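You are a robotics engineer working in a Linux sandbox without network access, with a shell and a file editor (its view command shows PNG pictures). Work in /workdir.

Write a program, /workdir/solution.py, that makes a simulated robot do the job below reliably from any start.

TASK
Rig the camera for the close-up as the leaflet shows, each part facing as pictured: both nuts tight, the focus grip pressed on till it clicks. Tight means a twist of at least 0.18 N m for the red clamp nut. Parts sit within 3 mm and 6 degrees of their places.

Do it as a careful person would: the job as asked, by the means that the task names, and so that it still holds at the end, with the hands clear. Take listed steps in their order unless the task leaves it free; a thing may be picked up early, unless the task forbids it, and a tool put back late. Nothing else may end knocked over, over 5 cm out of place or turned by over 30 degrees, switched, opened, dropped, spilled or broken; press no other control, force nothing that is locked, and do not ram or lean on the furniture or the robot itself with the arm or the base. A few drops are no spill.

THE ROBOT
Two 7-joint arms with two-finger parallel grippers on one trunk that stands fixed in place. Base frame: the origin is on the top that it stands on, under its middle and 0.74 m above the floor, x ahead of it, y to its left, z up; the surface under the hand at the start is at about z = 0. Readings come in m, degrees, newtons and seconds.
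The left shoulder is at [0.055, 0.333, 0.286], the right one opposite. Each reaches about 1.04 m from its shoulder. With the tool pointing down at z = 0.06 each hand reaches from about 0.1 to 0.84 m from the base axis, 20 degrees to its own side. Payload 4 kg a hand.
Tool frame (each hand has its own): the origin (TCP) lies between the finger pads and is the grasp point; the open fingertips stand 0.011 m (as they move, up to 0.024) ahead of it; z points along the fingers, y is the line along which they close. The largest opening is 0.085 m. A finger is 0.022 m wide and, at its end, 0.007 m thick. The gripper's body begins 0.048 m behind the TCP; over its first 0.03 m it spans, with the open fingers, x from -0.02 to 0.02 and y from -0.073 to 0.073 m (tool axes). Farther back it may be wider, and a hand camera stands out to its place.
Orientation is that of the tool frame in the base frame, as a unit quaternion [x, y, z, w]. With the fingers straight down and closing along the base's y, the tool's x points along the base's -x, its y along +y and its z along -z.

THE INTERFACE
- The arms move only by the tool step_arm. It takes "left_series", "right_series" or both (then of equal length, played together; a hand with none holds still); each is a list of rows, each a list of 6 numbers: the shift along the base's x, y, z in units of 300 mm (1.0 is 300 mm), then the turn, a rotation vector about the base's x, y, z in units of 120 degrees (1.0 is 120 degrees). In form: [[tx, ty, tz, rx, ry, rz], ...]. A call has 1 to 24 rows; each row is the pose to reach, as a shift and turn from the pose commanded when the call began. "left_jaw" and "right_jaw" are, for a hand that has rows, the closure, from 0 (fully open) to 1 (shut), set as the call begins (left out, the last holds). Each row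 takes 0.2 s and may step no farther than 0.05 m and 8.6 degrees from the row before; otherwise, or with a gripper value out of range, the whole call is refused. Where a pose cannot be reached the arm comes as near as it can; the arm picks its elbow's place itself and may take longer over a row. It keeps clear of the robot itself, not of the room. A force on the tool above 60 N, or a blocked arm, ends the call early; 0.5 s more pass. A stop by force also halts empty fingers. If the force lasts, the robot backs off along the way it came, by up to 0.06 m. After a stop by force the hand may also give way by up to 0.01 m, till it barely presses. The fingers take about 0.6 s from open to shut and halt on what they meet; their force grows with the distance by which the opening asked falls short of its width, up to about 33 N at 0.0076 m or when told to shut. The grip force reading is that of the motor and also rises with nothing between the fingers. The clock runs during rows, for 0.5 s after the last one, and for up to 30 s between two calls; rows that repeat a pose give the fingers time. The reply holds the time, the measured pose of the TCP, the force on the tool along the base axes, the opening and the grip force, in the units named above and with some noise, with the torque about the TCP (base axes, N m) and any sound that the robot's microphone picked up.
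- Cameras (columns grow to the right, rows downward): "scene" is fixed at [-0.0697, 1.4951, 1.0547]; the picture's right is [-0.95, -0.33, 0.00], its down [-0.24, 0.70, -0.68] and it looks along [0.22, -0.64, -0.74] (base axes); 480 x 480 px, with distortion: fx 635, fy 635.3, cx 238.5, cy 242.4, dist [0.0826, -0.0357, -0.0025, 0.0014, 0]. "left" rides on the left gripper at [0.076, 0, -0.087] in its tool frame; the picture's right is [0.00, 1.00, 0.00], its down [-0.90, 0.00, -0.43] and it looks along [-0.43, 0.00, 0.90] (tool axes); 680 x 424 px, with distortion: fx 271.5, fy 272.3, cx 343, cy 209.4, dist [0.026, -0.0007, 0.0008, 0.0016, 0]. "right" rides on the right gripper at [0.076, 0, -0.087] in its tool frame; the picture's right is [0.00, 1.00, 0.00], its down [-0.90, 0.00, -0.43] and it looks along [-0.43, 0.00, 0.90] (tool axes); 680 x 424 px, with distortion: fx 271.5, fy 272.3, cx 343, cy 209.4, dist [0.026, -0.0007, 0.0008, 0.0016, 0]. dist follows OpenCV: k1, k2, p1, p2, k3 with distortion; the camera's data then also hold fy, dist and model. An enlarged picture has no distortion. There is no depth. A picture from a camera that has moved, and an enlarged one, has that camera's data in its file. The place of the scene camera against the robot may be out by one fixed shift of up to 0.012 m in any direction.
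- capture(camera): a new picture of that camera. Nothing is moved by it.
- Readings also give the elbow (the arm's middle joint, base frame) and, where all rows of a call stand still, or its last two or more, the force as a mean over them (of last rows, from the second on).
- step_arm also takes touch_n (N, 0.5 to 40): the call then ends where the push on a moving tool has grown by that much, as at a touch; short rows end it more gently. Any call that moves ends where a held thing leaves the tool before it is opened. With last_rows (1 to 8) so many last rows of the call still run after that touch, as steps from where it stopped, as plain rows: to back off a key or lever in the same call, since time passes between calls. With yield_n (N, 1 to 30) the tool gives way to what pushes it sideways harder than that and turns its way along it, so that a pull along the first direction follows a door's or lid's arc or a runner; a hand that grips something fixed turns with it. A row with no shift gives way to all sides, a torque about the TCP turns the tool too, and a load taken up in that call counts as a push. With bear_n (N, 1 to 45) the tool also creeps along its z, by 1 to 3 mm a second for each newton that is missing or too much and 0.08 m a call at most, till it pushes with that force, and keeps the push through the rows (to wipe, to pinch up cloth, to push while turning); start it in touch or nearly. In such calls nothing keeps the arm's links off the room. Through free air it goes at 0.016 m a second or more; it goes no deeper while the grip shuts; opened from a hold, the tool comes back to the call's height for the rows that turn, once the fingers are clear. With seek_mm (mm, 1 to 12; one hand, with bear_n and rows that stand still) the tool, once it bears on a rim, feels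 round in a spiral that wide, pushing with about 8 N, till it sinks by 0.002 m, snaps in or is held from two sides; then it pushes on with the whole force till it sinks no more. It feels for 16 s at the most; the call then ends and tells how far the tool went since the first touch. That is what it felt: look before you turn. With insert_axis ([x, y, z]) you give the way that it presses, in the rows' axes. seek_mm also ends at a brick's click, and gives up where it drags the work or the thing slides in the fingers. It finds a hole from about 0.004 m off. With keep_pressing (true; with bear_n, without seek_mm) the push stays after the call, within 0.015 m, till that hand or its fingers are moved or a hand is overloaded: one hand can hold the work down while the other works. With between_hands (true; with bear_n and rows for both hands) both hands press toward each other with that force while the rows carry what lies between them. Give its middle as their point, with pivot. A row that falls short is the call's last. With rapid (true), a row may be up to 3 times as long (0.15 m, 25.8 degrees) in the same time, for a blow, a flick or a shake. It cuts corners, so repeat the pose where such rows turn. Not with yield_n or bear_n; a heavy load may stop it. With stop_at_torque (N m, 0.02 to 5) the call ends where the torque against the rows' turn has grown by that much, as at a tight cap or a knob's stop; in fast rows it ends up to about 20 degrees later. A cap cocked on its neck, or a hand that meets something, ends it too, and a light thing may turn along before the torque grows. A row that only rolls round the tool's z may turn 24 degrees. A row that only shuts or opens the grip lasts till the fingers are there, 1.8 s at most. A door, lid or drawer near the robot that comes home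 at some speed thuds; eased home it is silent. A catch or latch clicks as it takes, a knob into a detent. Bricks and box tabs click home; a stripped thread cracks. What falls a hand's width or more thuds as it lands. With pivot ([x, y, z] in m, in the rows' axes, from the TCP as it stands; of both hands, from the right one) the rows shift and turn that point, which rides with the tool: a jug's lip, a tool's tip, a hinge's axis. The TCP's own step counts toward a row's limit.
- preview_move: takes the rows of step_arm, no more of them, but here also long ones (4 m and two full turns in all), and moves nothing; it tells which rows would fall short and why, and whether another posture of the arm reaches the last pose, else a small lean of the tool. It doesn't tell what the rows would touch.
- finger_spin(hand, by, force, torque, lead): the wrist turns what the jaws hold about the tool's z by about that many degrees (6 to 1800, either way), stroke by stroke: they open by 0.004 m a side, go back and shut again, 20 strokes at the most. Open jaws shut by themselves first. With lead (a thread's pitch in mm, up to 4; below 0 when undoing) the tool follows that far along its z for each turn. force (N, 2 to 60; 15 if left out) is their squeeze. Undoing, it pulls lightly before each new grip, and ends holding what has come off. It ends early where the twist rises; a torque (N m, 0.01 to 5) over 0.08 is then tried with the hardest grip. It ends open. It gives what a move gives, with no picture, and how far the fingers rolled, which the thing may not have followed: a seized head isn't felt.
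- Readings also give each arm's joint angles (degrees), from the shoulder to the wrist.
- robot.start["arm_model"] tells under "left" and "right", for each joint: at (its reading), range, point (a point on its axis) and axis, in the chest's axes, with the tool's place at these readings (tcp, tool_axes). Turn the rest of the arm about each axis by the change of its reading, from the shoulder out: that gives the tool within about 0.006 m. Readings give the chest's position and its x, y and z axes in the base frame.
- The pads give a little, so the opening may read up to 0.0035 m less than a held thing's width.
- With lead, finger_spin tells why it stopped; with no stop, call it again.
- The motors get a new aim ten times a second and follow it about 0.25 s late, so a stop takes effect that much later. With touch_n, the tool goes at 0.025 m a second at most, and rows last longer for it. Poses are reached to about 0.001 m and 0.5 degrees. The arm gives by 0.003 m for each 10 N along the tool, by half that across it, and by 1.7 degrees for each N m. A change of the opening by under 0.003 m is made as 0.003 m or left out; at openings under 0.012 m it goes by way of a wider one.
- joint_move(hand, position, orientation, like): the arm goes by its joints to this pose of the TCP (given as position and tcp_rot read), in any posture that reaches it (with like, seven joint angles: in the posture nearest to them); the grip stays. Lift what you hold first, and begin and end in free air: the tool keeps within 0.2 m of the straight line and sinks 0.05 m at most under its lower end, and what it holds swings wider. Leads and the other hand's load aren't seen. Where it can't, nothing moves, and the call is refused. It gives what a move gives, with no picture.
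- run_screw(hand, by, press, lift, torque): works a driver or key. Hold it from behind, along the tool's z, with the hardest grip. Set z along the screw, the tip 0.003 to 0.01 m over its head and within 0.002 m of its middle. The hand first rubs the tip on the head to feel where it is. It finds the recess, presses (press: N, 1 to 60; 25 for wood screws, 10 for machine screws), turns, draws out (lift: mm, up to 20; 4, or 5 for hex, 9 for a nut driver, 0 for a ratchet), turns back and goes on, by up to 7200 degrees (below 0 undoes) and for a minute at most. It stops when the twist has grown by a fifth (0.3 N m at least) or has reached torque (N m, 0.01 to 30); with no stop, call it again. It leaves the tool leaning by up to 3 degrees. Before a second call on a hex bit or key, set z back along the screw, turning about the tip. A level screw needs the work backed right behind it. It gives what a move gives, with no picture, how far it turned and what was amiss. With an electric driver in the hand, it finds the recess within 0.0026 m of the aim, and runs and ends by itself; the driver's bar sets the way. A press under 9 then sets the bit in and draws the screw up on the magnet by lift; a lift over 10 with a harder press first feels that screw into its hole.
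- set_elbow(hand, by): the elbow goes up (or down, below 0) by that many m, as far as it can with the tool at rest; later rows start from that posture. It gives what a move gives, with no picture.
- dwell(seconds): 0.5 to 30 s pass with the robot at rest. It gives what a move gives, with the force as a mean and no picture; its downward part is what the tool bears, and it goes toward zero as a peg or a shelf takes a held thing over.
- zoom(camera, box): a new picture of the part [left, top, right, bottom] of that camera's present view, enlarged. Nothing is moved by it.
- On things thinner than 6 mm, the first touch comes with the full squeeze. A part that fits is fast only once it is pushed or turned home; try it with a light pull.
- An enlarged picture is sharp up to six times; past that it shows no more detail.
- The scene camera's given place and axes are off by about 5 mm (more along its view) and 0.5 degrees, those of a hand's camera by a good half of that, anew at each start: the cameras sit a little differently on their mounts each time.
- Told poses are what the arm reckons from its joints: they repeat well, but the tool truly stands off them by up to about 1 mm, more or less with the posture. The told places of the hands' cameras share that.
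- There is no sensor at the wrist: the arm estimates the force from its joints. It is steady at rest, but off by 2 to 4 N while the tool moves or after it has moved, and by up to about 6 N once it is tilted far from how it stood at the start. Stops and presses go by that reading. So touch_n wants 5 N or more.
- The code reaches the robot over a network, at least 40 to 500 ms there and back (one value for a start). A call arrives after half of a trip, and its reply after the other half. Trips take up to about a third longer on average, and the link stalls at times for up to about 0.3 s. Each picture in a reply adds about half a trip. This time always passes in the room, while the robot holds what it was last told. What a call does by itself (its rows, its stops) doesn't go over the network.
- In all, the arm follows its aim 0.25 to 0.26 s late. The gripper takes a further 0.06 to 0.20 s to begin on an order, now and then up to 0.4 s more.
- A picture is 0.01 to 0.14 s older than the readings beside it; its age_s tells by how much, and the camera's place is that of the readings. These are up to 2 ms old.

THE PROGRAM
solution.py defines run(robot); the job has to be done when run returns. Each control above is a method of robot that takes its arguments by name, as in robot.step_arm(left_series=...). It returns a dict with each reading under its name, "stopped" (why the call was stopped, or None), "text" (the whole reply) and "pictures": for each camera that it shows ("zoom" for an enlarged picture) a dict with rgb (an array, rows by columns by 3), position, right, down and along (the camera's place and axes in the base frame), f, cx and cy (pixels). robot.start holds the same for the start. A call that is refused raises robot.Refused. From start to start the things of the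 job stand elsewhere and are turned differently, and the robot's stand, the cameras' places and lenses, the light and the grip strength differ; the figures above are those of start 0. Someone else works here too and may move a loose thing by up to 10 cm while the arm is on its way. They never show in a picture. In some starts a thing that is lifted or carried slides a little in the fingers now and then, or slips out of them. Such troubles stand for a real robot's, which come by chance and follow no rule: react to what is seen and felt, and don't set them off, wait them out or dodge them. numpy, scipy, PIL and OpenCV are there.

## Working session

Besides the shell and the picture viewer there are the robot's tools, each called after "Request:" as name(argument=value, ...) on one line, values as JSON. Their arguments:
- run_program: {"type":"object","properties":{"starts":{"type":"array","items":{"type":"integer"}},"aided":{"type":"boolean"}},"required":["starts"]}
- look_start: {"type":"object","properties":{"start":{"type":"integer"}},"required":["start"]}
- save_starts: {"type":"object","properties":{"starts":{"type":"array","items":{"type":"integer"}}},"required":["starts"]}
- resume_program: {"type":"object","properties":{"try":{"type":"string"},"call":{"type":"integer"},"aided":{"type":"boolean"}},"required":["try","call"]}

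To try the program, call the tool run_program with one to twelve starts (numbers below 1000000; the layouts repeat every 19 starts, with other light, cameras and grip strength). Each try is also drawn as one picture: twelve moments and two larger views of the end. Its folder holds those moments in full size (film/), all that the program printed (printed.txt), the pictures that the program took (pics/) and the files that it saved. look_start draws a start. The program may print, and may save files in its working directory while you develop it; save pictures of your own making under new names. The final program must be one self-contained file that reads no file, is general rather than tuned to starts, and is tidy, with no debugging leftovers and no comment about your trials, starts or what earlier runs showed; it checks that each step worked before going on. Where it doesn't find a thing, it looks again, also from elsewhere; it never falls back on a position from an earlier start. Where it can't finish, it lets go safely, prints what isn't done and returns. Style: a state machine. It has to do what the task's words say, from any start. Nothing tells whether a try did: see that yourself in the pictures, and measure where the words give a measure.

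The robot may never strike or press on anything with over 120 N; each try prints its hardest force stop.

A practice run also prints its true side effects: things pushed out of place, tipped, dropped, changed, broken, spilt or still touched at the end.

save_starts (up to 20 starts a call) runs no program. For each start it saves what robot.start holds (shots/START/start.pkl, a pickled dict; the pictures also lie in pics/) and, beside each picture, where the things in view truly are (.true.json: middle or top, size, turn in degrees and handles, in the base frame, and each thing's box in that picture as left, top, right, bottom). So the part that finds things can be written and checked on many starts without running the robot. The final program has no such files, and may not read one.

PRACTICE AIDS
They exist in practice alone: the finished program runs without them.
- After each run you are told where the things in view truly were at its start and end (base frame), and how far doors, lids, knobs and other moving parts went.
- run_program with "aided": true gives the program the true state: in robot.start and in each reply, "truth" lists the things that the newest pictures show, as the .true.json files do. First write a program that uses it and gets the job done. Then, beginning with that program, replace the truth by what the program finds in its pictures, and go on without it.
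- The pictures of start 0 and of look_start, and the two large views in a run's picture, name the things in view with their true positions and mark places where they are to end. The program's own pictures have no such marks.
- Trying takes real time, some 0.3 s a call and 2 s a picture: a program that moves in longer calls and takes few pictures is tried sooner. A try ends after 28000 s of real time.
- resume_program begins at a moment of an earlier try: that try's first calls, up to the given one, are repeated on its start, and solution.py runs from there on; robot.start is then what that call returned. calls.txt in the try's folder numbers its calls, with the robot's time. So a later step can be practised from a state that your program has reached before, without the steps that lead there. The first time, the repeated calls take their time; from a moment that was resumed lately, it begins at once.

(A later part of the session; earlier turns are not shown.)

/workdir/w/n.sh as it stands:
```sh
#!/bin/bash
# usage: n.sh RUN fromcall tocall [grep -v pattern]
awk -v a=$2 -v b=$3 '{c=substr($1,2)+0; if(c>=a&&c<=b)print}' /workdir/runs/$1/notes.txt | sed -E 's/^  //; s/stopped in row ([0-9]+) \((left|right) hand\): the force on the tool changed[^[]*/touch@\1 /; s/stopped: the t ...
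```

Request:
run_program(starts=[30,31,32,33,34,35,36,37,38,44,47,48])

```text
start 30: the program ran to its end; ended at 1571 s after 620 calls; force stops 0; side effects: none; picture: runs/023_start30/film.png
truly, at the start (base frame, m): camera sled middle [0.316, 0.247, 0.032], turned -97.0 degrees; carbon rod middle [0.453, 0.26, 0.013], turned -90.0 degrees; rod clamp middle [0.296, 0.594, 0.006], turned 142.0 degrees; carbon rod middle [0.498, 0.26, 0.013], turned -90.0 degrees; rod clamp middle [0.322, -0.089, 0.006], turned -96.0 degrees; film camera middle [0.166, 0.553, 0.041], turned 85.0 degrees; macro lens middle [0.163, 0.431, 0.025], turned -132.0 degrees; filter hood middle [0.457, 0.501, 0.039], turned 106.0 degrees; orange lens filter middle [0.485, 0.06, 0.047], turned -90.0 degrees; green lens filter middle [0.485, 0.02, 0.047], turned -90.0 degrees; memory cartridge middle [0.485, -0.06, 0.022], turned -90.0 degrees; camera battery middle [0.384, 0.584, 0.025], turned 57.0 degrees; accessory bar middle [0.335, 0.046, 0.013], turned -93.0 degrees; little monitor middle [0.171, 0.007, 0.026], turned 162.0 degrees; camera microphone middle [0.148, 0.229, 0.021], turned -129.0 degrees; camera floodlight middle [0.636, -0.063, 0.023], turned 158.0 degrees
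truly, at the end (base frame, m): camera sled middle [0.315, 0.247, 0.032], turned -97.0 degrees; carbon rod middle [0.363, 0.241, 0.03], turned 83.0 degrees; rod clamp middle [0.318, 0.112, 0.043], turned -97.0 degrees; carbon rod middle [0.304, 0.248, 0.03], turned 83.0 degrees; rod clamp middle [0.349, 0.379, 0.043], turned -97.0 degrees; film camera middle [0.339, 0.289, 0.081], turned -97.0 degrees; macro lens middle [0.332, 0.228, 0.077], turned -97.0 degrees; filter hood middle [0.324, 0.166, 0.077], turned -97.0 degrees; orange lens filter middle [0.325, 0.178, 0.093], turned -96.0 degrees; green lens filter middle [0.323, 0.154, 0.093], turned -97.0 degrees; memory cartridge middle [0.34, 0.296, 0.114], turned -96.0 degrees; camera battery middle [0.342, 0.315, 0.107], turned -97.0 degrees; accessory bar middle [0.337, 0.274, 0.125], turned 83.0 degrees; little monitor middle [0.277, 0.282, 0.152], turned -96.0 degrees; camera microphone middle [0.336, 0.273, 0.147], turned -97.0 degrees; camera floodlight middle [0.396, 0.262, 0.149], turned -97.0 degrees
c194 s5 choose: no hand can take the nut
c619 sNone the camera is rigged
END 1571.0 {'calls': 620, 'looks': 205} cpu 212 MB 253

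start 31: the program ran to its end; ended at 1543 s after 600 calls; force stops 0; side effects: none; picture: runs/023_start31/film.png
truly, at the start (base frame, m): camera sled middle [0.352, 0.16, 0.032], turned -90.0 degrees; carbon rod middle [0.453, 0.16, 0.013], turned -90.0 degrees; rod clamp middle [0.196, 0.32, 0.006], turned 8.0 degrees; carbon rod middle [0.498, 0.16, 0.013], turned -90.0 degrees; rod clamp middle [0.109, 0.057, 0.006], turned -100.0 degrees; film camera middle [0.092, 0.19, 0.041], turned 85.0 degrees; filter hood middle [0.478, 0.427, 0.039], turned -75.0 degrees; orange lens filter middle [0.485, -0.04, 0.047], turned -90.0 degrees; green lens filter middle [0.485, -0.08, 0.047], turned -90.0 degrees; memory cartridge middle [0.485, -0.16, 0.022], turned -90.0 degrees; camera battery middle [0.547, 0.512, 0.025], turned 82.0 degrees; accessory bar middle [0.327, -0.075, 0.013], turned -105.0 degrees; little monitor middle [0.084, -0.072, 0.026], turned -167.0 degrees; camera microphone middle [0.344, -0.169, 0.021], turned -175.0 degrees; camera floodlight middle [0.561, -0.172, 0.023], turned 167.0 degrees; white diffuser middle [0.485, -0.12, 0.034], turned -90.0 degrees
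truly, at the end (base frame, m): camera sled middle [0.352, 0.16, 0.032], turned -90.0 degrees; carbon rod middle [0.4, 0.159, 0.03], turned 90.0 degrees; rod clamp middle [0.37, 0.026, 0.043], turned -91.0 degrees; carbon rod middle [0.34, 0.16, 0.03], turned -90.0 degrees; rod clamp middle [0.37, 0.294, 0.043], turned -91.0 degrees; film camera middle [0.37, 0.205, 0.081], turned -90.0 degrees; macro lens middle [0.369, 0.143, 0.077], turned -91.0 degrees; filter hood middle [0.37, 0.08, 0.077], turned 90.0 degrees; orange lens filter middle [0.371, 0.091, 0.093], turned -90.0 degrees; green lens filter middle [0.37, 0.068, 0.093], turned -90.0 degrees; memory cartridge middle [0.371, 0.211, 0.114], turned -90.0 degrees; camera battery middle [0.371, 0.23, 0.107], turned -90.0 degrees; accessory bar middle [0.371, 0.189, 0.125], turned -90.0 degrees; little monitor middle [0.311, 0.189, 0.152], turned -91.0 degrees; camera microphone middle [0.37, 0.187, 0.147], turned -90.0 degrees; camera floodlight middle [0.431, 0.184, 0.149], turned -90.0 degrees
c309 s7 inspect: the camera is not where it was
c599 sNone the camera is rigged
END 1543.3 {'calls': 600, 'looks': 203} cpu 186 MB 259

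start 32: the program ran to its end; ended at 1729 s after 692 calls; force stops 0; side effects: none; picture: runs/023_start32/film.png
truly, at the start (base frame, m): camera sled middle [0.352, 0.06, 0.032], turned -90.0 degrees; carbon rod middle [0.453, 0.06, 0.013], turned -90.0 degrees; rod clamp middle [0.085, 0.24, 0.006], turned -91.0 degrees; carbon rod middle [0.498, 0.06, 0.013], turned -90.0 degrees; rod clamp middle [0.153, -0.122, 0.006], turned -86.0 degrees; film camera middle [0.229, 0.371, 0.041], turned 179.0 degrees; macro lens middle [0.347, 0.296, 0.029], turned -96.0 degrees; filter hood middle [0.447, 0.31, 0.039], turned -122.0 degrees; orange lens filter middle [0.485, -0.14, 0.047], turned -90.0 degrees; green lens filter middle [0.485, -0.18, 0.047], turned -90.0 degrees; memory cartridge middle [0.485, -0.26, 0.022], turned -90.0 degrees; camera battery middle [0.551, 0.397, 0.025], turned 164.0 degrees; accessory bar middle [0.316, -0.131, 0.013], turned -87.0 degrees; little monitor middle [0.14, -0.208, 0.026], turned 1.0 degrees; camera microphone middle [0.351, -0.292, 0.021], turned -72.0 degrees; camera floodlight middle [0.372, -0.204, 0.023], turned -57.0 degrees
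truly, at the end (base frame, m): camera sled middle [0.352, 0.06, 0.032], turned -90.0 degrees; carbon rod middle [0.399, 0.06, 0.03], turned 90.0 degrees; rod clamp middle [0.37, -0.074, 0.043], turned 90.0 degrees; carbon rod middle [0.34, 0.06, 0.03], turned -90.0 degrees; rod clamp middle [0.369, 0.195, 0.043], turned -90.0 degrees; film camera middle [0.37, 0.105, 0.081], turned -90.0 degrees; macro lens middle [0.371, 0.043, 0.077], turned -89.0 degrees; filter hood middle [0.37, -0.02, 0.077], turned -90.0 degrees; orange lens filter middle [0.369, -0.007, 0.093], turned -90.0 degrees; green lens filter middle [0.369, -0.031, 0.093], turned -90.0 degrees; memory cartridge middle [0.37, 0.111, 0.114], turned -89.0 degrees; camera battery middle [0.369, 0.13, 0.107], turned -89.0 degrees; accessory bar middle [0.37, 0.089, 0.125], turned 91.0 degrees; little monitor middle [0.31, 0.088, 0.152], turned -89.0 degrees; camera microphone middle [0.37, 0.088, 0.147], turned -89.0 degrees; camera floodlight middle [0.43, 0.086, 0.149], turned -90.0 degrees
c94 s2 grasp: the left arm stopped: stopped in row 4 (left hand): the held thing left the tool; the commanded pose is
c225 s4 grasp: the fingers did not close on the nut
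c266 s5 inspect: the nut is not where it was
c458 s10 carry: the left arm stopped: stopped in row 6 (left hand): the held thing left the tool; the commanded pose is
c690 sNone the camera is rigged
END 1729.1 {'calls': 692, 'looks': 233} cpu 287 MB 252

start 33: the program ran to its end; ended at 1740 s after 675 calls; force stops 0; side effects: none; picture: runs/023_start33/film.png
truly, at the start (base frame, m): camera sled middle [0.352, 0.16, 0.032], turned -90.0 degrees; carbon rod middle [0.453, 0.16, 0.013], turned -90.0 degrees; rod clamp middle [0.178, 0.129, 0.006], turned -15.0 degrees; carbon rod middle [0.498, 0.16, 0.013], turned -90.0 degrees; rod clamp middle [0.152, 0.021, 0.006], turned 116.0 degrees; film camera middle [0.114, 0.459, 0.041], turned -75.0 degrees; macro lens middle [0.222, 0.486, 0.025], turned 24.0 degrees; filter hood middle [0.451, 0.459, 0.039], turned 29.0 degrees; orange lens filter middle [0.485, -0.04, 0.047], turned -90.0 degrees; green lens filter middle [0.485, -0.08, 0.047], turned -90.0 degrees; memory cartridge middle [0.485, -0.16, 0.022], turned -90.0 degrees; camera battery middle [0.34, 0.492, 0.025], turned -164.0 degrees; accessory bar middle [0.309, -0.055, 0.013], turned 86.0 degrees; little monitor middle [0.053, -0.126, 0.026], turned 73.0 degrees; camera microphone middle [0.394, -0.114, 0.021], turned -17.0 degrees; camera floodlight middle [0.343, -0.205, 0.023], turned -160.0 degrees
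truly, at the end (base frame, m): camera sled middle [0.352, 0.16, 0.032], turned -90.0 degrees; carbon rod middle [0.4, 0.16, 0.03], turned 90.0 degrees; rod clamp middle [0.37, 0.026, 0.043], turned 89.0 degrees; carbon rod middle [0.341, 0.159, 0.03], turned -90.0 degrees; rod clamp middle [0.369, 0.294, 0.043], turned 89.0 degrees; film camera middle [0.37, 0.205, 0.081], turned -90.0 degrees; macro lens middle [0.371, 0.143, 0.077], turned -89.0 degrees; filter hood middle [0.37, 0.08, 0.077], turned 90.0 degrees; orange lens filter middle [0.371, 0.092, 0.093], turned -90.0 degrees; green lens filter middle [0.371, 0.068, 0.093], turned -90.0 degrees; memory cartridge middle [0.37, 0.211, 0.114], turned -89.0 degrees; camera battery middle [0.37, 0.229, 0.107], turned 90.0 degrees; accessory bar middle [0.371, 0.189, 0.125], turned 90.0 degrees; little monitor middle [0.311, 0.189, 0.152], turned -90.0 degrees; camera microphone middle [0.371, 0.187, 0.147], turned -90.0 degrees; camera floodlight middle [0.431, 0.185, 0.149], turned -88.0 degrees
c346 s7 grasp: the left arm stopped: stopped in row 5 (left hand): the held thing left the tool; the commanded pose is
c674 sNone the camera is rigged
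END 1740.1 {'calls': 675, 'looks': 224} cpu 321 MB 260

start 34: the program ran to its end; ended at 1390 s after 913 calls; force stops 0; side effects: none; picture: runs/023_start34/film.png
truly, at the start (base frame, m): camera sled middle [0.322, 0.34, 0.032], turned 88.0 degrees; carbon rod middle [0.441, 0.364, 0.013], turned -92.0 degrees; rod clamp middle [0.303, 0.544, 0.006], turned 86.0 degrees; carbon rod middle [0.486, 0.363, 0.013], turned -92.0 degrees; rod clamp middle [0.17, 0.183, 0.006], turned -134.0 degrees; film camera middle [0.232, 0.681, 0.041], turned 108.0 degrees; macro lens middle [0.325, 0.702, 0.025], turned 165.0 degrees; filter hood middle [0.483, 0.641, 0.039], turned 12.0 degrees; orange lens filter middle [0.485, 0.16, 0.047], turned -90.0 degrees; green lens filter middle [0.485, 0.12, 0.047], turned -90.0 degrees; memory cartridge middle [0.485, 0.04, 0.022], turned -90.0 degrees; camera battery middle [0.11, 0.572, 0.025], turned 126.0 degrees; accessory bar middle [0.342, 0.148, 0.013], turned -90.0 degrees; little monitor middle [0.158, -0.012, 0.026], turned -161.0 degrees; camera microphone middle [0.243, 0.036, 0.021], turned -14.0 degrees; camera floodlight middle [0.347, 0.087, 0.023], turned -109.0 degrees
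truly, at the end (base frame, m): camera sled middle [0.322, 0.34, 0.032], turned 88.0 degrees; carbon rod middle [0.335, 0.339, 0.03], turned -92.0 degrees; rod clamp middle [0.298, 0.207, 0.043], turned 88.0 degrees; carbon rod middle [0.274, 0.342, 0.03], turned -92.0 degrees; rod clamp middle [0.174, 0.178, 0.006], turned -127.0 degrees; film camera middle [0.232, 0.681, 0.041], turned 108.0 degrees; macro lens middle [0.325, 0.702, 0.025], turned 165.0 degrees; filter hood middle [0.483, 0.641, 0.039], turned 12.0 degrees; orange lens filter middle [0.485, 0.16, 0.047], turned -90.0 degrees; green lens filter middle [0.485, 0.12, 0.047], turned -90.0 degrees; memory cartridge middle [0.485, 0.04, 0.022], turned -90.0 degrees; camera battery middle [0.11, 0.572, 0.025], turned 126.0 degrees; accessory bar middle [0.342, 0.148, 0.013], turned -90.0 degrees; little monitor middle [0.158, -0.012, 0.026], turned -161.0 degrees; camera microphone middle [0.243, 0.036, 0.021], turned -14.0 degrees; camera floodlight middle [0.347, 0.087, 0.023], turned -109.0 degrees
c214 s3 retry: the clamp does not go in
c288 s3 retry: the clamp does not go in
c309 s3 grasp: the left arm stopped: stopped in row 4 (left hand): the held thing left the tool; the commanded pose is
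c408 s3 retry: the clamp does not go in
c500 s3 retry: the clamp does not go in
c574 s3 retry: the clamp does not go in
c668 s3 retry: the clamp does not go in
c742 s3 retry: the clamp does not go in
c834 s3 retry: the clamp does not go in
c908 s3 retry: the clamp does not go in
c908 s3 not fitted: clamp, nut, nut, grip, camera, lens, cartridge, battery, hood, orange, green, bar, microphone, flo
END 1390.0 {'calls': 913, 'looks': 216} cpu 205 MB 253

start 35: the program ran to its end; ended at 2054 s after 736 calls; force stops 0; side effects: none; picture: runs/023_start35/film.png
truly, at the start (base frame, m): camera sled middle [0.352, 0.26, 0.032], turned -90.0 degrees; carbon rod middle [0.453, 0.26, 0.013], turned -90.0 degrees; rod clamp middle [0.213, 0.35, 0.006], turned 98.0 degrees; carbon rod middle [0.498, 0.26, 0.013], turned -90.0 degrees; rod clamp middle [0.4, -0.055, 0.006], turned 164.0 degrees; film camera middle [0.101, 0.511, 0.041], turned -89.0 degrees; macro lens middle [0.362, 0.592, 0.025], turned 67.0 degrees; filter hood middle [0.579, 0.529, 0.039], turned -128.0 degrees; orange lens filter middle [0.485, 0.06, 0.047], turned -90.0 degrees; green lens filter middle [0.485, 0.02, 0.047], turned -90.0 degrees; memory cartridge middle [0.485, -0.06, 0.022], turned -90.0 degrees; camera battery middle [0.467, 0.59, 0.025], turned 73.0 degrees; accessory bar middle [0.348, 0.066, 0.013], turned -94.0 degrees; little monitor middle [0.198, 0.028, 0.026], turned 153.0 degrees; camera microphone middle [0.274, -0.043, 0.021], turned -152.0 degrees; camera floodlight middle [0.287, -0.125, 0.023], turned -173.0 degrees
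truly, at the end (base frame, m): camera sled middle [0.352, 0.26, 0.032], turned -90.0 degrees; carbon rod middle [0.4, 0.26, 0.03], turned 90.0 degrees; rod clamp middle [0.369, 0.126, 0.043], turned -91.0 degrees; carbon rod middle [0.34, 0.26, 0.03], turned -90.0 degrees; rod clamp middle [0.37, 0.395, 0.043], turned 89.0 degrees; film camera middle [0.37, 0.305, 0.081], turned -89.0 degrees; macro lens middle [0.371, 0.243, 0.077], turned -90.0 degrees; filter hood middle [0.37, 0.181, 0.077], turned 90.0 degrees; orange lens filter middle [0.37, 0.193, 0.093], turned -90.0 degrees; green lens filter middle [0.37, 0.169, 0.093], turned -90.0 degrees; memory cartridge middle [0.371, 0.311, 0.114], turned -89.0 degrees; camera battery middle [0.37, 0.331, 0.107], turned -89.0 degrees; accessory bar middle [0.37, 0.29, 0.125], turned -90.0 degrees; little monitor middle [0.31, 0.29, 0.152], turned -89.0 degrees; camera microphone middle [0.37, 0.288, 0.147], turned -90.0 degrees; camera floodlight middle [0.43, 0.285, 0.149], turned -89.0 degrees
c48 s0 grasp: the left arm stopped: stopped in row 4 (left hand): the held thing left the tool; the commanded pose is
c340 s8 grasp: the left arm stopped: stopped in row 4 (left hand): the held thing left the tool; the commanded pose is
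c617 s18 grasp: the left arm stopped: stopped in row 5 (left hand): the held thing left the tool; the commanded pose is
c637 s18 grasp: the fingers did not close on the diffuser
c675 s18 grasp: the left arm stopped: stopped in row 6 (left hand): the held thing left the tool; the commanded pose is
c706 s18 carry: the left arm stopped: stopped in row 6 (left hand): the held thing left the tool; the commanded pose is
c735 sNone the camera is rigged
END 2053.7 {'calls': 736, 'looks': 247} cpu 316 MB 254

start 36: the program ran to its end; ended at 1499 s after 579 calls; force stops 0; side effects: none; picture: runs/023_start36/film.png
truly, at the start (base frame, m): camera sled middle [0.352, 0.06, 0.032], turned -90.0 degrees; carbon rod middle [0.453, 0.06, 0.013], turned -90.0 degrees; rod clamp middle [0.243, 0.152, 0.006], turned -8.0 degrees; carbon rod middle [0.498, 0.06, 0.013], turned -90.0 degrees; rod clamp middle [0.186, 0.051, 0.006], turned 175.0 degrees; film camera middle [0.158, 0.267, 0.041], turned 82.0 degrees; macro lens middle [0.172, 0.403, 0.025], turned -18.0 degrees; filter hood middle [0.456, 0.266, 0.039], turned -91.0 degrees; orange lens filter middle [0.485, -0.14, 0.047], turned -90.0 degrees; green lens filter middle [0.485, -0.18, 0.047], turned -90.0 degrees; memory cartridge middle [0.485, -0.26, 0.022], turned -90.0 degrees; camera battery middle [0.42, 0.399, 0.025], turned 100.0 degrees; accessory bar middle [0.249, -0.112, 0.013], turned 176.0 degrees; little monitor middle [0.399, -0.241, 0.026], turned -159.0 degrees; camera microphone middle [0.311, -0.282, 0.021], turned 45.0 degrees; camera floodlight middle [0.593, -0.247, 0.023], turned 158.0 degrees
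truly, at the end (base frame, m): camera sled middle [0.352, 0.06, 0.032], turned -90.0 degrees; carbon rod middle [0.399, 0.06, 0.03], turned 90.0 degrees; rod clamp middle [0.371, -0.073, 0.043], turned 89.0 degrees; carbon rod middle [0.339, 0.06, 0.03], turned 90.0 degrees; rod clamp middle [0.369, 0.194, 0.043], turned -91.0 degrees; film camera middle [0.37, 0.105, 0.081], turned -90.0 degrees; macro lens middle [0.371, 0.043, 0.077], turned -90.0 degrees; filter hood middle [0.37, -0.02, 0.077], turned -90.0 degrees; orange lens filter middle [0.371, -0.009, 0.093], turned -90.0 degrees; green lens filter middle [0.371, -0.033, 0.093], turned -90.0 degrees; memory cartridge middle [0.37, 0.11, 0.114], turned -89.0 degrees; camera battery middle [0.37, 0.131, 0.107], turned -89.0 degrees; accessory bar middle [0.37, 0.089, 0.125], turned -90.0 degrees; little monitor middle [0.311, 0.089, 0.152], turned -90.0 degrees; camera microphone middle [0.371, 0.087, 0.147], turned -90.0 degrees; camera floodlight middle [0.431, 0.084, 0.149], turned -90.0 degrees
c395 s12 grasp: the left arm stopped: stopped in row 5 (left hand): the held thing left the tool; the commanded pose is
c577 sNone the camera is rigged
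END 1499.1 {'calls': 579, 'looks': 195} cpu 232 MB 255

start 37: the program ran to its end; ended at 280 s after 126 calls; force stops 0; side effects: none; picture: runs/023_start37/film.png
truly, at the start (base frame, m): camera sled middle [0.352, 0.61, 0.032], turned -90.0 degrees; carbon rod middle [0.453, 0.61, 0.013], turned -90.0 degrees; rod clamp middle [0.243, 0.723, 0.006], turned -162.0 degrees; carbon rod middle [0.498, 0.61, 0.013], turned -90.0 degrees; rod clamp middle [0.189, 0.406, 0.006], turned 38.0 degrees; film camera middle [0.112, 0.888, 0.041], turned 41.0 degrees; macro lens middle [0.136, 0.636, 0.025], turned 100.0 degrees; filter hood middle [0.471, 0.872, 0.039], turned -81.0 degrees; orange lens filter middle [0.485, 0.41, 0.047], turned -90.0 degrees; green lens filter middle [0.485, 0.37, 0.047], turned -90.0 degrees; memory cartridge middle [0.485, 0.29, 0.022], turned -90.0 degrees; camera battery middle [0.301, 0.937, 0.025], turned -44.0 degrees; accessory bar middle [0.052, 0.497, 0.013], turned 87.0 degrees; little monitor middle [0.352, 0.274, 0.026], turned -157.0 degrees; camera microphone middle [0.234, 0.584, 0.021], turned 37.0 degrees; camera floodlight middle [0.2, 0.279, 0.023], turned 73.0 degrees
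truly, at the end (base frame, m): camera sled middle [0.352, 0.61, 0.032], turned -90.0 degrees; carbon rod middle [0.4, 0.609, 0.03], turned 90.0 degrees; rod clamp middle [0.37, 0.744, 0.043], turned 90.0 degrees; carbon rod middle [0.34, 0.609, 0.03], turned 90.0 degrees; rod clamp middle [0.189, 0.406, 0.006], turned 38.0 degrees; film camera middle [0.112, 0.888, 0.041], turned 41.0 degrees; macro lens middle [0.136, 0.636, 0.025], turned 100.0 degrees; filter hood middle [0.471, 0.872, 0.039], turned -81.0 degrees; orange lens filter middle [0.485, 0.41, 0.047], turned -90.0 degrees; green lens filter middle [0.485, 0.37, 0.047], turned -90.0 degrees; memory cartridge middle [0.485, 0.29, 0.022], turned -90.0 degrees; camera battery middle [0.301, 0.937, 0.025], turned -44.0 degrees; accessory bar middle [0.052, 0.497, 0.013], turned 87.0 degrees; little monitor middle [0.352, 0.274, 0.026], turned -157.0 degrees; camera microphone middle [0.234, 0.584, 0.021], turned 37.0 degrees; camera floodlight middle [0.2, 0.279, 0.023], turned 73.0 degrees
c107 s3 choose: there is no free way
c109 s3 choose: there is no free way
c111 s3 choose: there is no free way
c113 s3 choose: there is no free way
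c115 s3 choose: there is no free way
c117 s3 choose: there is no free way
c119 s3 choose: there is no free way
c121 s3 choose: there is no free way
c123 s3 choose: there is no free way
c125 s3 choose: there is no free way
c125 s3 not fitted: clamp, nut, nut, grip, camera, lens, cartridge, battery, hood, orange, green, bar, microphone, flo
END 279.5 {'calls': 126, 'looks': 50} cpu 86 MB 248

start 38: the program ran to its end; ended at 1252 s after 550 calls; force stops 0; side effects: none; picture: runs/023_start38/film.png
truly, at the start (base frame, m): camera sled middle [0.352, 0.66, 0.032], turned -90.0 degrees; carbon rod middle [0.453, 0.66, 0.013], turned -90.0 degrees; rod clamp middle [0.14, 0.715, 0.006], turned 139.0 degrees; carbon rod middle [0.498, 0.66, 0.013], turned -90.0 degrees; rod clamp middle [0.15, 0.609, 0.006], turned -65.0 degrees; film camera middle [0.108, 0.906, 0.041], turned -152.0 degrees; macro lens middle [0.433, 0.883, 0.025], turned -126.0 degrees; filter hood middle [0.414, 0.985, 0.039], turned -9.0 degrees; orange lens filter middle [0.485, 0.46, 0.047], turned -90.0 degrees; green lens filter middle [0.485, 0.42, 0.047], turned -90.0 degrees; memory cartridge middle [0.485, 0.34, 0.022], turned -90.0 degrees; camera battery middle [0.165, 1.007, 0.025], turned 154.0 degrees; accessory bar middle [0.386, 0.402, 0.013], turned 168.0 degrees; little monitor middle [0.165, 0.488, 0.026], turned -72.0 degrees; camera microphone middle [0.249, 0.507, 0.021], turned -88.0 degrees; camera floodlight middle [0.242, 0.283, 0.023], turned -171.0 degrees
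truly, at the end (base frame, m): camera sled middle [0.352, 0.66, 0.032], turned -90.0 degrees; carbon rod middle [0.399, 0.66, 0.03], turned 90.0 degrees; rod clamp middle [0.369, 0.795, 0.043], turned -90.0 degrees; carbon rod middle [0.34, 0.66, 0.03], turned 90.0 degrees; rod clamp middle [0.37, 0.525, 0.043], turned 89.0 degrees; film camera middle [0.37, 0.705, 0.081], turned -90.0 degrees; macro lens middle [0.37, 0.643, 0.077], turned -90.0 degrees; filter hood middle [0.37, 0.58, 0.077], turned -90.0 degrees; orange lens filter middle [0.371, 0.592, 0.093], turned -90.0 degrees; green lens filter middle [0.371, 0.569, 0.093], turned -90.0 degrees; memory cartridge middle [0.371, 0.711, 0.114], turned -90.0 degrees; camera battery middle [0.371, 0.731, 0.107], turned -90.0 degrees; accessory bar middle [0.371, 0.689, 0.125], turned -90.0 degrees; little monitor middle [0.311, 0.69, 0.152], turned -90.0 degrees; camera microphone middle [0.371, 0.688, 0.147], turned -90.0 degrees; camera floodlight middle [0.431, 0.685, 0.149], turned -90.0 degrees
c549 sNone the camera is rigged
END 1251.6 {'calls': 550, 'looks': 188} cpu 161 MB 251

start 44: the program ran to its end; ended at 651 s after 237 calls; force stops 0; side effects: none; picture: runs/023_start44/film.png
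truly, at the start (base frame, m): camera sled middle [0.326, 0.359, 0.032], turned -91.0 degrees; carbon rod middle [0.439, 0.354, 0.013], turned -91.0 degrees; rod clamp middle [0.154, 0.436, 0.006], turned -108.0 degrees; carbon rod middle [0.484, 0.354, 0.013], turned -91.0 degrees; rod clamp middle [0.168, 0.178, 0.006], turned -117.0 degrees; film camera middle [0.107, 0.597, 0.041], turned -126.0 degrees; macro lens middle [0.529, 0.643, 0.025], turned 150.0 degrees; filter hood middle [0.378, 0.7, 0.039], turned -57.0 degrees; orange lens filter middle [0.485, 0.16, 0.047], turned -90.0 degrees; green lens filter middle [0.485, 0.12, 0.047], turned -90.0 degrees; memory cartridge middle [0.485, 0.04, 0.022], turned -90.0 degrees; camera battery middle [0.402, 0.583, 0.025], turned 8.0 degrees; accessory bar middle [0.309, 0.169, 0.013], turned -91.0 degrees; little monitor middle [0.36, -0.006, 0.026], turned -162.0 degrees; camera microphone middle [0.267, 0.059, 0.021], turned 19.0 degrees; camera floodlight middle [0.366, 0.084, 0.023], turned 50.0 degrees
truly, at the end (base frame, m): camera sled middle [0.326, 0.359, 0.032], turned -91.0 degrees; carbon rod middle [0.374, 0.357, 0.03], turned 89.0 degrees; rod clamp middle [0.154, 0.436, 0.006], turned -108.0 degrees; carbon rod middle [0.314, 0.358, 0.03], turned -91.0 degrees; rod clamp middle [0.346, 0.493, 0.043], turned 89.0 degrees; macro lens middle [0.529, 0.643, 0.025], turned 150.0 degrees; filter hood middle [0.378, 0.7, 0.039], turned -57.0 degrees; orange lens filter middle [0.485, 0.16, 0.047], turned -90.0 degrees; green lens filter middle [0.485, 0.12, 0.047], turned -90.0 degrees; memory cartridge middle [0.485, 0.04, 0.022], turned -90.0 degrees; camera battery middle [0.402, 0.583,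 0.025], turned 8.0 degrees; accessory bar middle [0.309, 0.169, 0.013], turned -91.0 degrees; little monitor middle [0.36, -0.006, 0.026], turned -162.0 degrees; camera microphone middle [0.267, 0.059, 0.021], turned 19.0 degrees; camera floodlight middle [0.366, 0.084, 0.023], turned 50.0 degrees; white diffuser middle [0.485, 0.08, 0.034], turned -90.0 degrees
c164 s2 insert: the clamp has left the hand
c180 s2 choose: no hand can take the clamp
c187 s2 choose: no hand can take the clamp
c194 s2 choose: no hand can take the clamp
c201 s2 choose: no hand can take the clamp
c208 s2 choose: no hand can take the clamp
c215 s2 choose: no hand can take the clamp
c222 s2 choose: no hand can take the clamp
c229 s2 choose: no hand can take the clamp
c236 s2 choose: no hand can take the clamp
c236 s2 not fitted: clamp, clamp, nut, nut, grip, camera, lens, cartridge, battery, hood, orange, green, bar, micropho
END 651.1 {'calls': 237, 'looks': 90} cpu 251 MB 255

start 47: the program ran to its end; ended at 1749 s after 683 calls; force stops 0; side effects: none; picture: runs/023_start47/film.png
truly, at the start (base frame, m): camera sled middle [0.343, 0.071, 0.032], turned -88.0 degrees; carbon rod middle [0.453, 0.06, 0.013], turned -90.0 degrees; rod clamp middle [0.174, -0.058, 0.006], turned -162.0 degrees; carbon rod middle [0.498, 0.06, 0.013], turned -90.0 degrees; rod clamp middle [0.3, -0.281, 0.006], turned 155.0 degrees; film camera middle [0.132, 0.198, 0.041], turned -48.0 degrees; macro lens middle [0.335, 0.393, 0.025], turned -150.0 degrees; filter hood middle [0.549, 0.329, 0.039], turned 97.0 degrees; orange lens filter middle [0.485, -0.14, 0.047], turned -90.0 degrees; green lens filter middle [0.485, -0.18, 0.047], turned -90.0 degrees; memory cartridge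 middle [0.485, -0.26, 0.022], turned -90.0 degrees; camera battery middle [0.443, 0.288, 0.025], turned 150.0 degrees; accessory bar middle [0.307, -0.161, 0.013], turned -83.0 degrees; little monitor middle [0.196, 0.055, 0.026], turned -129.0 degrees; camera microphone middle [0.093, -0.102, 0.021], turned -118.0 degrees; camera floodlight middle [0.395, -0.309, 0.023], turned -101.0 degrees
truly, at the end (base frame, m): camera sled middle [0.343, 0.071, 0.032], turned -88.0 degrees; carbon rod middle [0.391, 0.072, 0.03], turned 92.0 degrees; rod clamp middle [0.355, 0.207, 0.043], turned -88.0 degrees; carbon rod middle [0.331, 0.07, 0.03], turned -87.0 degrees; rod clamp middle [0.367, -0.063, 0.043], turned -88.0 degrees; film camera middle [0.36, 0.117, 0.081], turned -87.0 degrees; macro lens middle [0.364, 0.055, 0.077], turned -87.0 degrees; filter hood middle [0.365, -0.008, 0.077], turned 93.0 degrees; orange lens filter middle [0.365, 0.004, 0.093], turned -87.0 degrees; green lens filter middle [0.365, -0.02, 0.093], turned -87.0 degrees; memory cartridge middle [0.36, 0.122, 0.114], turned -86.0 degrees; camera battery middle [0.358, 0.142, 0.107], turned -87.0 degrees; accessory bar middle [0.36, 0.101, 0.125], turned 93.0 degrees; little monitor middle [0.3, 0.097, 0.152], turned -87.0 degrees; camera microphone middle [0.36, 0.098, 0.147], turned -86.0 degrees; camera floodlight middle [0.42, 0.099, 0.149], turned -87.0 degrees
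c114 s3 grasp: the fingers did not close on the clamp
c120 s3 inspect: the clamp is not where it was
c343 s9 grasp: the right arm stopped: stopped in row 5 (right hand): the held thing left the tool; the commanded pose 
c358 s9 choose: no hand can take the cartridge
c438 s11 carry: the left arm stopped: stopped in row 5 (left hand): the held thing left the tool; the commanded pose is
c617 s18 grasp: the left arm stopped: stopped in row 5 (left hand): the held thing left the tool; the commanded pose is
c635 s18 inspect: the diffuser is not where it was
c681 sNone the camera is rigged
END 1748.6 {'calls': 683, 'looks': 235} cpu 323 MB 254

start 48: the program ran to its end; ended at 1368 s after 562 calls; force stops 0; side effects: none; picture: runs/023_start48/film.png
truly, at the start (base frame, m): camera sled middle [0.352, 0.16, 0.032], turned -90.0 degrees; carbon rod middle [0.453, 0.16, 0.013], turned -90.0 degrees; rod clamp middle [0.15, 0.18, 0.006], turned 119.0 degrees; carbon rod middle [0.498, 0.16, 0.013], turned -90.0 degrees; rod clamp middle [0.155, -0.111, 0.006], turned -153.0 degrees; film camera middle [0.209, 0.434, 0.041], turned -90.0 degrees; macro lens middle [0.314, 0.426, 0.029], turned -75.0 degrees; filter hood middle [0.449, 0.436, 0.039], turned -108.0 degrees; orange lens filter middle [0.485, -0.04, 0.047], turned -90.0 degrees; green lens filter middle [0.485, -0.08, 0.047], turned -90.0 degrees; memory cartridge middle [0.485, -0.16, 0.022], turned -90.0 degrees; camera battery middle [0.546, 0.504, 0.025], turned -49.0 degrees; accessory bar middle [0.347, -0.041, 0.013], turned -93.0 degrees; little monitor middle [0.367, -0.214, 0.026], turned -142.0 degrees; camera microphone middle [0.247, -0.202, 0.021], turned 159.0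 degrees; camera floodlight middle [0.371, -0.113, 0.023], turned -1.0 degrees
truly, at the end (base frame, m): camera sled middle [0.351, 0.16, 0.032], turned -90.0 degrees; carbon rod middle [0.399, 0.159, 0.03], turned 90.0 degrees; rod clamp middle [0.37, 0.026, 0.043], turned -90.0 degrees; carbon rod middle [0.339, 0.16, 0.03], turned -90.0 degrees; rod clamp middle [0.368, 0.294, 0.043], turned -91.0 degrees; film camera middle [0.369, 0.204, 0.081], turned -89.0 degrees; macro lens middle [0.371, 0.142, 0.077], turned -89.0 degrees; filter hood middle [0.369, 0.08, 0.077], turned -90.0 degrees; orange lens filter middle [0.369, 0.091, 0.093], turned -90.0 degrees; green lens filter middle [0.369, 0.068, 0.093], turned -90.0 degrees; memory cartridge middle [0.369, 0.21, 0.114], turned -90.0 degrees; camera battery middle [0.369, 0.23, 0.107], turned 91.0 degrees; accessory bar middle [0.369, 0.188, 0.125], turned -90.0 degrees; little monitor middle [0.309, 0.188, 0.152], turned -89.0 degrees; camera microphone middle [0.369, 0.187, 0.147], turned -90.0 degrees; camera floodlight middle [0.429, 0.184, 0.149], turned -89.0 degrees
c561 sNone the camera is rigged
END 1368.2 {'calls': 562, 'looks': 189} cpu 184 MB 258
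```

```bash
cd /workdir; echo "== 34"; w/n.sh 023_start34 75 215 'sled 0' | head -60; echo == 37; w/n.sh 023_start37 100 112; sed -n '103,110p' runs/023_start37/log.txt | cut -c1-260; echo == 44; w/n.sh 023_start44 90 190 'sled 0'
```

```text
== 34
c76 v30 appraise [e0.77 c0.93 x1.8 s0.69] [0.1 -0.1 -0.5] [e0.85 c0.93 x1.8 s0.77] [1.3 0.2 -1.8] 1.223
c80 v30 == t=198 step 1 rod left l0/0 tilt 0/0 w15 open 33/20 cost 0.5 
c84 v32 inspect [e0.90 c0.95 x1.8 s0.83] [e0.85 c0.99 x0.8 s0.76] (0.0007 0.0679) [440.8 365 12.9]
c87 v32 gripped None 0.0147 34.800 [0.6 0.1 0.4 -2.8 0 4.6]
c88 v33 in hand [e0.95 c0.99 x0.5 s0.79] [0 0.6 0.1] [0 0 0]
c91 v34 load [e0.94 c1.00 x0.5 s0.79] 0.940 [0 0 0.2] [0 -0.2 0]
c95 v36 load [e0.93 c1.00 x0.5 s0.78] 0.931 [0 0.1 0.2] [0 0 -0.1]
c97 v36 inserted 0 None [-0.2 0.2 0 0.5 2.9 0.2] [0.9, -0.1, 0.3]
c98 v37 load [e0.96 c1.00 x0.5 s0.80] 0.960 [0 0.1 0.1] [0 0.1 0]
c98 v37 settle -0.0510
c103 v39 appraise [e0.89 c0.95 x1.8 s0.82] [0.2 0 0.1] [e0.90 c0.95 x1.8 s0.83] [0.9 0 0.1] 0.614
c103 v39 == t=234 step 2 clamp left l0/0 tilt 0/0 w24 open 42/32 cost 0.4 
c107 v41 inspect [e0.83 c0.80 x2.0 s0.68] [e0.69 c0.90 x1.0 s0.58] (0.0007 0.172) [302.8 544.3 0.1]
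c110 v41 gripped None 0.0240 34.500 [-0.1 -0.9 -0.1 -2.1 -3.9 -1.1]
c111 v42 in hand [e0.97 c0.91 x1.0 s0.83] [-0.3 0.5 -0.2] [0 -0.3 0.3]
c114 v43 load [e0.81 c0.58 x1.0 s0.52] 1.201 [0 0 0] [0 -0.2 0]
c118 v45 load [e0.88 c0.65 x1.0 s0.60] 1.389 [0.1 0 0] [0 0 0]
c120 v45 inserted 0 it touched something [0.4 -0.2 7 1.8 1.2 2.3] [-0.4, -1.2, 2.3]
c121 v45 pushed it touched something [0.6 -0.4 6.6 1.8 1.2 2.3]
c122 v46 load [e0.98 c0.59 x0.9 s0.64] 1.384 [0.1 0 -0.1] [0 0.2 0]
c122 v46 settle 6.404
c125 v47 load [e0.88 c0.65 x1.0 s0.60] 1.395 [0 0 0] [0 0 -0.1]
c127 v47 inserted 1 None [0.1 -0.3 -0.3 1.7 0.1 -2.4] [-0.4, -2.5, 0.1]
c128 v48 load [e0.97 c0.59 x0.9 s0.62] 1.338 [0.1 0.1 -0.1] [0 0.2 0]
c128 v48 settle -0.0609
c131 v49 appraise [e0.96 c0.92 x1.0 s0.83] [0.5 -0.1 0.6] [e0.97 c0.91 x1.0 s0.83] [0.6 -0.2 1] 0.941
c132 v49 == t=287 step 3 clamp right l0/0 tilt 0/0 w24 open 42/42 cost 3.5 STAGE
c136 v51 inspect [e0.95 c0.74 x2.0 s0.74] [e0.92 c0.78 x1.0 s0.71] (0.0012 0.0530) [170.2 182.8 0.4]
c139 v51 gripped None 0.0240 34.800 [-0.4 0.5 -0.1 1.9 -0.8 -1.7]
c140 v52 in hand [e0.96 c0.61 x1.0 s0.64] [-0.2 -0.3 0.1] [0 0.1 0]
c143 v53 load [e0.88 c0.72 x1.0 s0.64] 1.355 [0 0 0.1] [0 0 0]
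c146 v54 load [e0.93 c0.74 x1.0 s0.69] 1.551 [0 0 0] [0 -0.1 0]
c148 v54 inserted 0 it touched something [0.6 0.4 12.2 0.9 -4.1 2.9] [2.1, 0.6, 1.6]
c151 v55 load [e0.92 c0.73 x1.0 s0.68] 1.485 [0 0 0] [0 0 0]
c153 v55 inserted 1 it touched something [-0.2 0.5 12.2 -2.2 1.6 -1.5] [0.8, 1.1, 1.9]
c156 v56 load [e0.92 c0.73 x1.0 s0.68] 1.488 [0 0 0] [0 0 0]
c158 v56 inserted 2 it touched something [0 0.7 12.3 -2.8 1.6 -1.4] [0.3, 0.9, 0.5]
c161 v57 load [e0.92 c0.73 x1.0 s0.68] 1.471 [0 0 0] [0 0 0]
c163 v57 inserted 3 it touched something [0.5 -0.1 12.4 -2.7 1.6 -4.5] [-0.1, 0.3, 1.1]
c166 v58 load [e0.91 c0.74 x1.0 s0.67] 1.461 [0 0 0] [0 0 0]
c168 v58 inserted 4 it touched something [-0.2 1 12.3 -1.3 0.3 3.7] [-0.2, 0.8, 0.6]
c171 v59 load [e0.95 c0.75 x1.0 s0.71] 1.477 [-0.2 0 2.9] [0 -0.3 0]
c173 v59 inserted 5 it touched something [-0.1 0.1 11.8 3.9 3.2 6.4] [-0.3, -1.1, 2.3]
c176 v60 load [e0.93 c0.74 x1.0 s0.69] 1.524 [0.1 0 -0.3] [0 0 0]
c178 v60 inserted 6 it touched something [0 0.5 12.1 -0.5 -1 -2.2] [0.8, -0.2, 1.4]
c181 v61 load [e0.92 c0.74 x1.0 s0.68] 1.510 [0.1 0 -0.1] [0 0.1 0]
c183 v61 inserted 7 it touched something [0.3 0.2 12.2 1.1 -1 -2.2] [0.7, 0.0, 1.1]
c186 v62 load [e0.90 c0.74 x1.0 s0.67] 1.451 [0 0 0] [0 0 0]
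c188 v62 inserted 8 it touched something [0 -0.2 12.2 5.2 0.4 -2.2] [0.2, -0.4, 0.5]
c191 v63 load [e0.93 c0.75 x1.0 s0.69] 1.537 [0 0 0] [0 0 0]
c193 v63 inserted 9 it touched something [0.1 0.3 12.2 1.9 -5.3 7.9] [0.7, -0.4, 0.4]
c196 v64 load [e0.90 c0.74 x1.0 s0.67] 1.451 [0 0 0] [0 0 0]
c198 v64 inserted 10 it touched something [0.3 0.3 12.3 4.7 0.4 -2.2] [0.0, -0.6, 1.1]
c201 v65 load [e0.95 c0.73 x1.0 s0.70] 1.535 [0 0 0] [0 0 0]
c203 v65 inserted 11 it touched something [-0.3 0.4 12 1.4 0.5 -1] [0.4, -0.1, 1.0]
c206 v66 load [e0.94 c0.74 x1.0 s0.70] 1.536 [0 0 0] [0 0 0]
c208 v66 inserted 12 it touched something [-0.2 0.5 12.2 1.1 0.6 -0.9] [0.1, 0.3, 0.0]
c211 v67 load [e0.93 c0.74 x1.0 s0.69] 1.511 [0 0 0] [0 0 0]
c213 v67 inserted 13 it touched something [0.1 0.8 12.2 1.3 0.7 -0.9] [1.4, 0.1, 0.3]
c214 v67 !! retry: the clamp does not go in
== 37
c100 v38 inserted 0 None [0.1 0.1 0.1 2.4 -1.6 -1.1] [-0.4, -2.2, 0.6]
c101 v39 load [e0.96 c0.68 x0.9 s0.67] 1.475 [0.1 0 -0.2] [0 0.2 0]
c101 v39 settle 0.105
c104 v40 sled 0.758 [0.2 -0.2 -0.1 -0.1 0.1 -1]
c104 v40 appraise [e0.94 c0.91 x1.0 s0.80] [0 -0.1 0] [e0.87 c0.91 x0.9 s0.74] [0.2 -0.3 4.8] 8.419
c107 v41 !! choose: there is no free way
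c109 v42 !! choose: there is no free way
c111 v43 !! choose: there is no free way
103 t=217.9 release step_arm {'left_series': 6} p=[0.3701, 0.7448, 0.1525] F=[0.8, -2.0, 0.9] w=0.0319 q=[-20.5, 47.3, 60.5, 86.7, -42.5, 70.9, -92.8] 
104 t=217.9 verify zoom {'camera': 'left', 'box': [164, 73, 521, 296]} p=[0.3701, 0.7448, 0.1525] F=[0.8, -2.0, 0.9] w=0.0319 q=[-20.5, 47.3, 60.5, 86.7, -42.5, 70.9, -92.8] 
105 t=226.1 choose step_arm {'left_series': 12, 'left_jaw': 0.0} p=[0.0079, 0.6251, 0.3598] F=[0.2, -2.4, 0.8] w=0.0851 q=[-36.3, -6.7, 58.1, 100.1, 5.6, 83.2, -6.6] 
106 t=230.3 choose step_arm {'right_series': 17, 'right_jaw': 0.0} p=[0.1999, 0.3918, 0.0702] F=[-0.2, -0.4, 0.5] w=0.0851 q=[74.5, 65.2, 1.4, 42.1, -14.5, 63.9, -123.4] 
107 t=230.3 choose zoom {'camera': 'right', 'box': [203, 119, 475, 289]} p=[0.1999, 0.3918, 0.0702] F=[-0.2, -0.4, 0.5] w=0.0851 q=[74.5, 65.2, 1.4, 42.1, -14.5, 63.9, -123.4] 
108 t=235.7 choose step_arm {'right_series': 1, 'right_jaw': 0.0} p=[0.2, 0.3912, 0.0687] F=[-0.2, -0.1, 0.4] w=0.0851 q=[74.5, 65.1, 1.5, 42.5, -14.5, 63.5, -123.8] 
109 t=235.7 choose zoom {'camera': 'right', 'box': [202, 122, 474, 291]} p=[0.2, 0.3912, 0.0687] F=[-0.2, -0.1, 0.4] w=0.0851 q=[74.5, 65.1, 1.5, 42.5, -14.5, 63.5, -123.8] 
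110 t=240.9 choose step_arm {'right_series': 1, 'right_jaw': 0.0} p=[0.2001, 0.3925, 0.0711] F=[0.0, -0.4, 0.9] w=0.0851 q=[74.7, 64.8, 1.6, 42.7, -14.3, 63.3, -123.5] 
== 44
c92 v36 load [e0.90 c0.98 x0.5 s0.74] 0.890 [0 -0.1 0] [0 0 0]
c96 v38 load [e0.97 c1.00 x0.5 s0.81] 0.969 [0 0.1 0.1] [0 0 -0.1]
c98 v38 inserted 0 None [0.2 -0.4 -0.1 -1.5 -3.2 0.2] [-0.4, 0.3, -0.1]
c99 v39 load [e0.99 c0.99 x0.5 s0.82] 0.988 [0 0.1 0] [0 0.1 0]
c99 v39 settle 0.378
c104 v41 appraise [e0.78 c0.94 x1.9 s0.70] [0 -0.1 -0.3] [e0.79 c0.95 x1.9 s0.72] [2 0.5 1.9] 1.759
c119 v47 calibrated right clamp [-0.5 -0.2 3.1 -6.2 0.9 1.1] [167.1 178.5 0] 62.606
c119 v47 == t=234 step 2 clamp right l0/0 tilt 0/0 w24 open 42/42 cost 3.5 STAGE
c123 v49 inspect [e0.98 c0.78 x2.0 s0.79] [e0.98 c0.90 x1.0 s0.82] (0.0004 0.0307) [166.8 178.7 0]
c126 v49 gripped None 0.0239 31.000 [-0.4 0.1 -0.2 -0.3 -1.8 0.3]
c127 v50 in hand [e0.96 c0.88 x1.0 s0.80] [-0.2 -0.4 -0.1] [0 -0.2 0]
c130 v51 load [e0.96 c0.85 x1.0 s0.78] 1.683 [0 0 -0.2] [0 0.3 0]
c133 v52 load [e0.97 c0.89 x1.0 s0.81] 1.784 [0 0 0.1] [0 -0.1 0]
c135 v52 inserted 0 None [0 0.1 0 0 -5.9 0.7] [-0.6, 0.1, -0.5]
c138 v52 == t=265 step 2 clamp left l0/0 tilt 0/0 w24 open 42/32 cost 0.1 
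c143 v54 inspect [e0.89 c0.78 x2.0 s0.71] [e0.81 c0.84 x1.0 s0.65] (0.0018 0.138) [193.7 32.1 0.5]
c146 v54 gripped None 0.0239 31.000 [-0.1 -0.1 0.4 -1.4 1.3 0.4]
c147 v55 in hand [e0.94 c0.62 x1.0 s0.63] [-0.1 -0.1 0.3] [0 0.3 -0.1]
c151 v56 load [e0.95 c0.74 x1.0 s0.70] 1.538 [0 0 1.1] [0 0.2 0.1]
c155 v58 load [e0.97 c0.82 x1.0 s0.77] 1.699 [-0.2 -0.1 0.4] [0 -0.3 0]
c157 v58 inserted 0 it touched something [0.2 0.1 7.1 1.1 -3.4 3.4] [0.2, 0.1, 1.3]
c158 v58 pushed it touched something [0.2 0.1 7.1 1.1 -3.4 3.4]
c159 v59 load [e0.99 c0.71 x1.0 s0.71] 1.554 [-0.1 0 0.1] [0 0 0]
c159 v59 settle 7.416
c162 v60 load [e0.96 c0.82 x1.0 s0.76] 1.693 [-0.1 0 0.2] [0 -0.1 0]
c164 v60 inserted 1 stopped in row 5 (left hand): the held thing left the tool; the commanded pose is now the measured one [-0.3 -0.4 19.9 -6.9 -0.4 2.4] [0.2, 0.2, 0.3]
c164 v60 !! insert: the clamp has left the hand
c173 v63 looked round [] [('clamp', array([154.1, 435.5, 6]), 0.0001586342681257046), ('clamp', array([345.6, 494.1, 49]), 153.2734842074831)]
c180 v66 !! choose: no hand can take the clamp
c187 v69 looked round [] [('clamp', array([154.1, 435.5, 6]), 0.0001586342681257046), ('clamp', array([345.9, 492.2, 43.8]), 177.49709722580184)]
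c187 v69 !! choose: no hand can take the clamp
```

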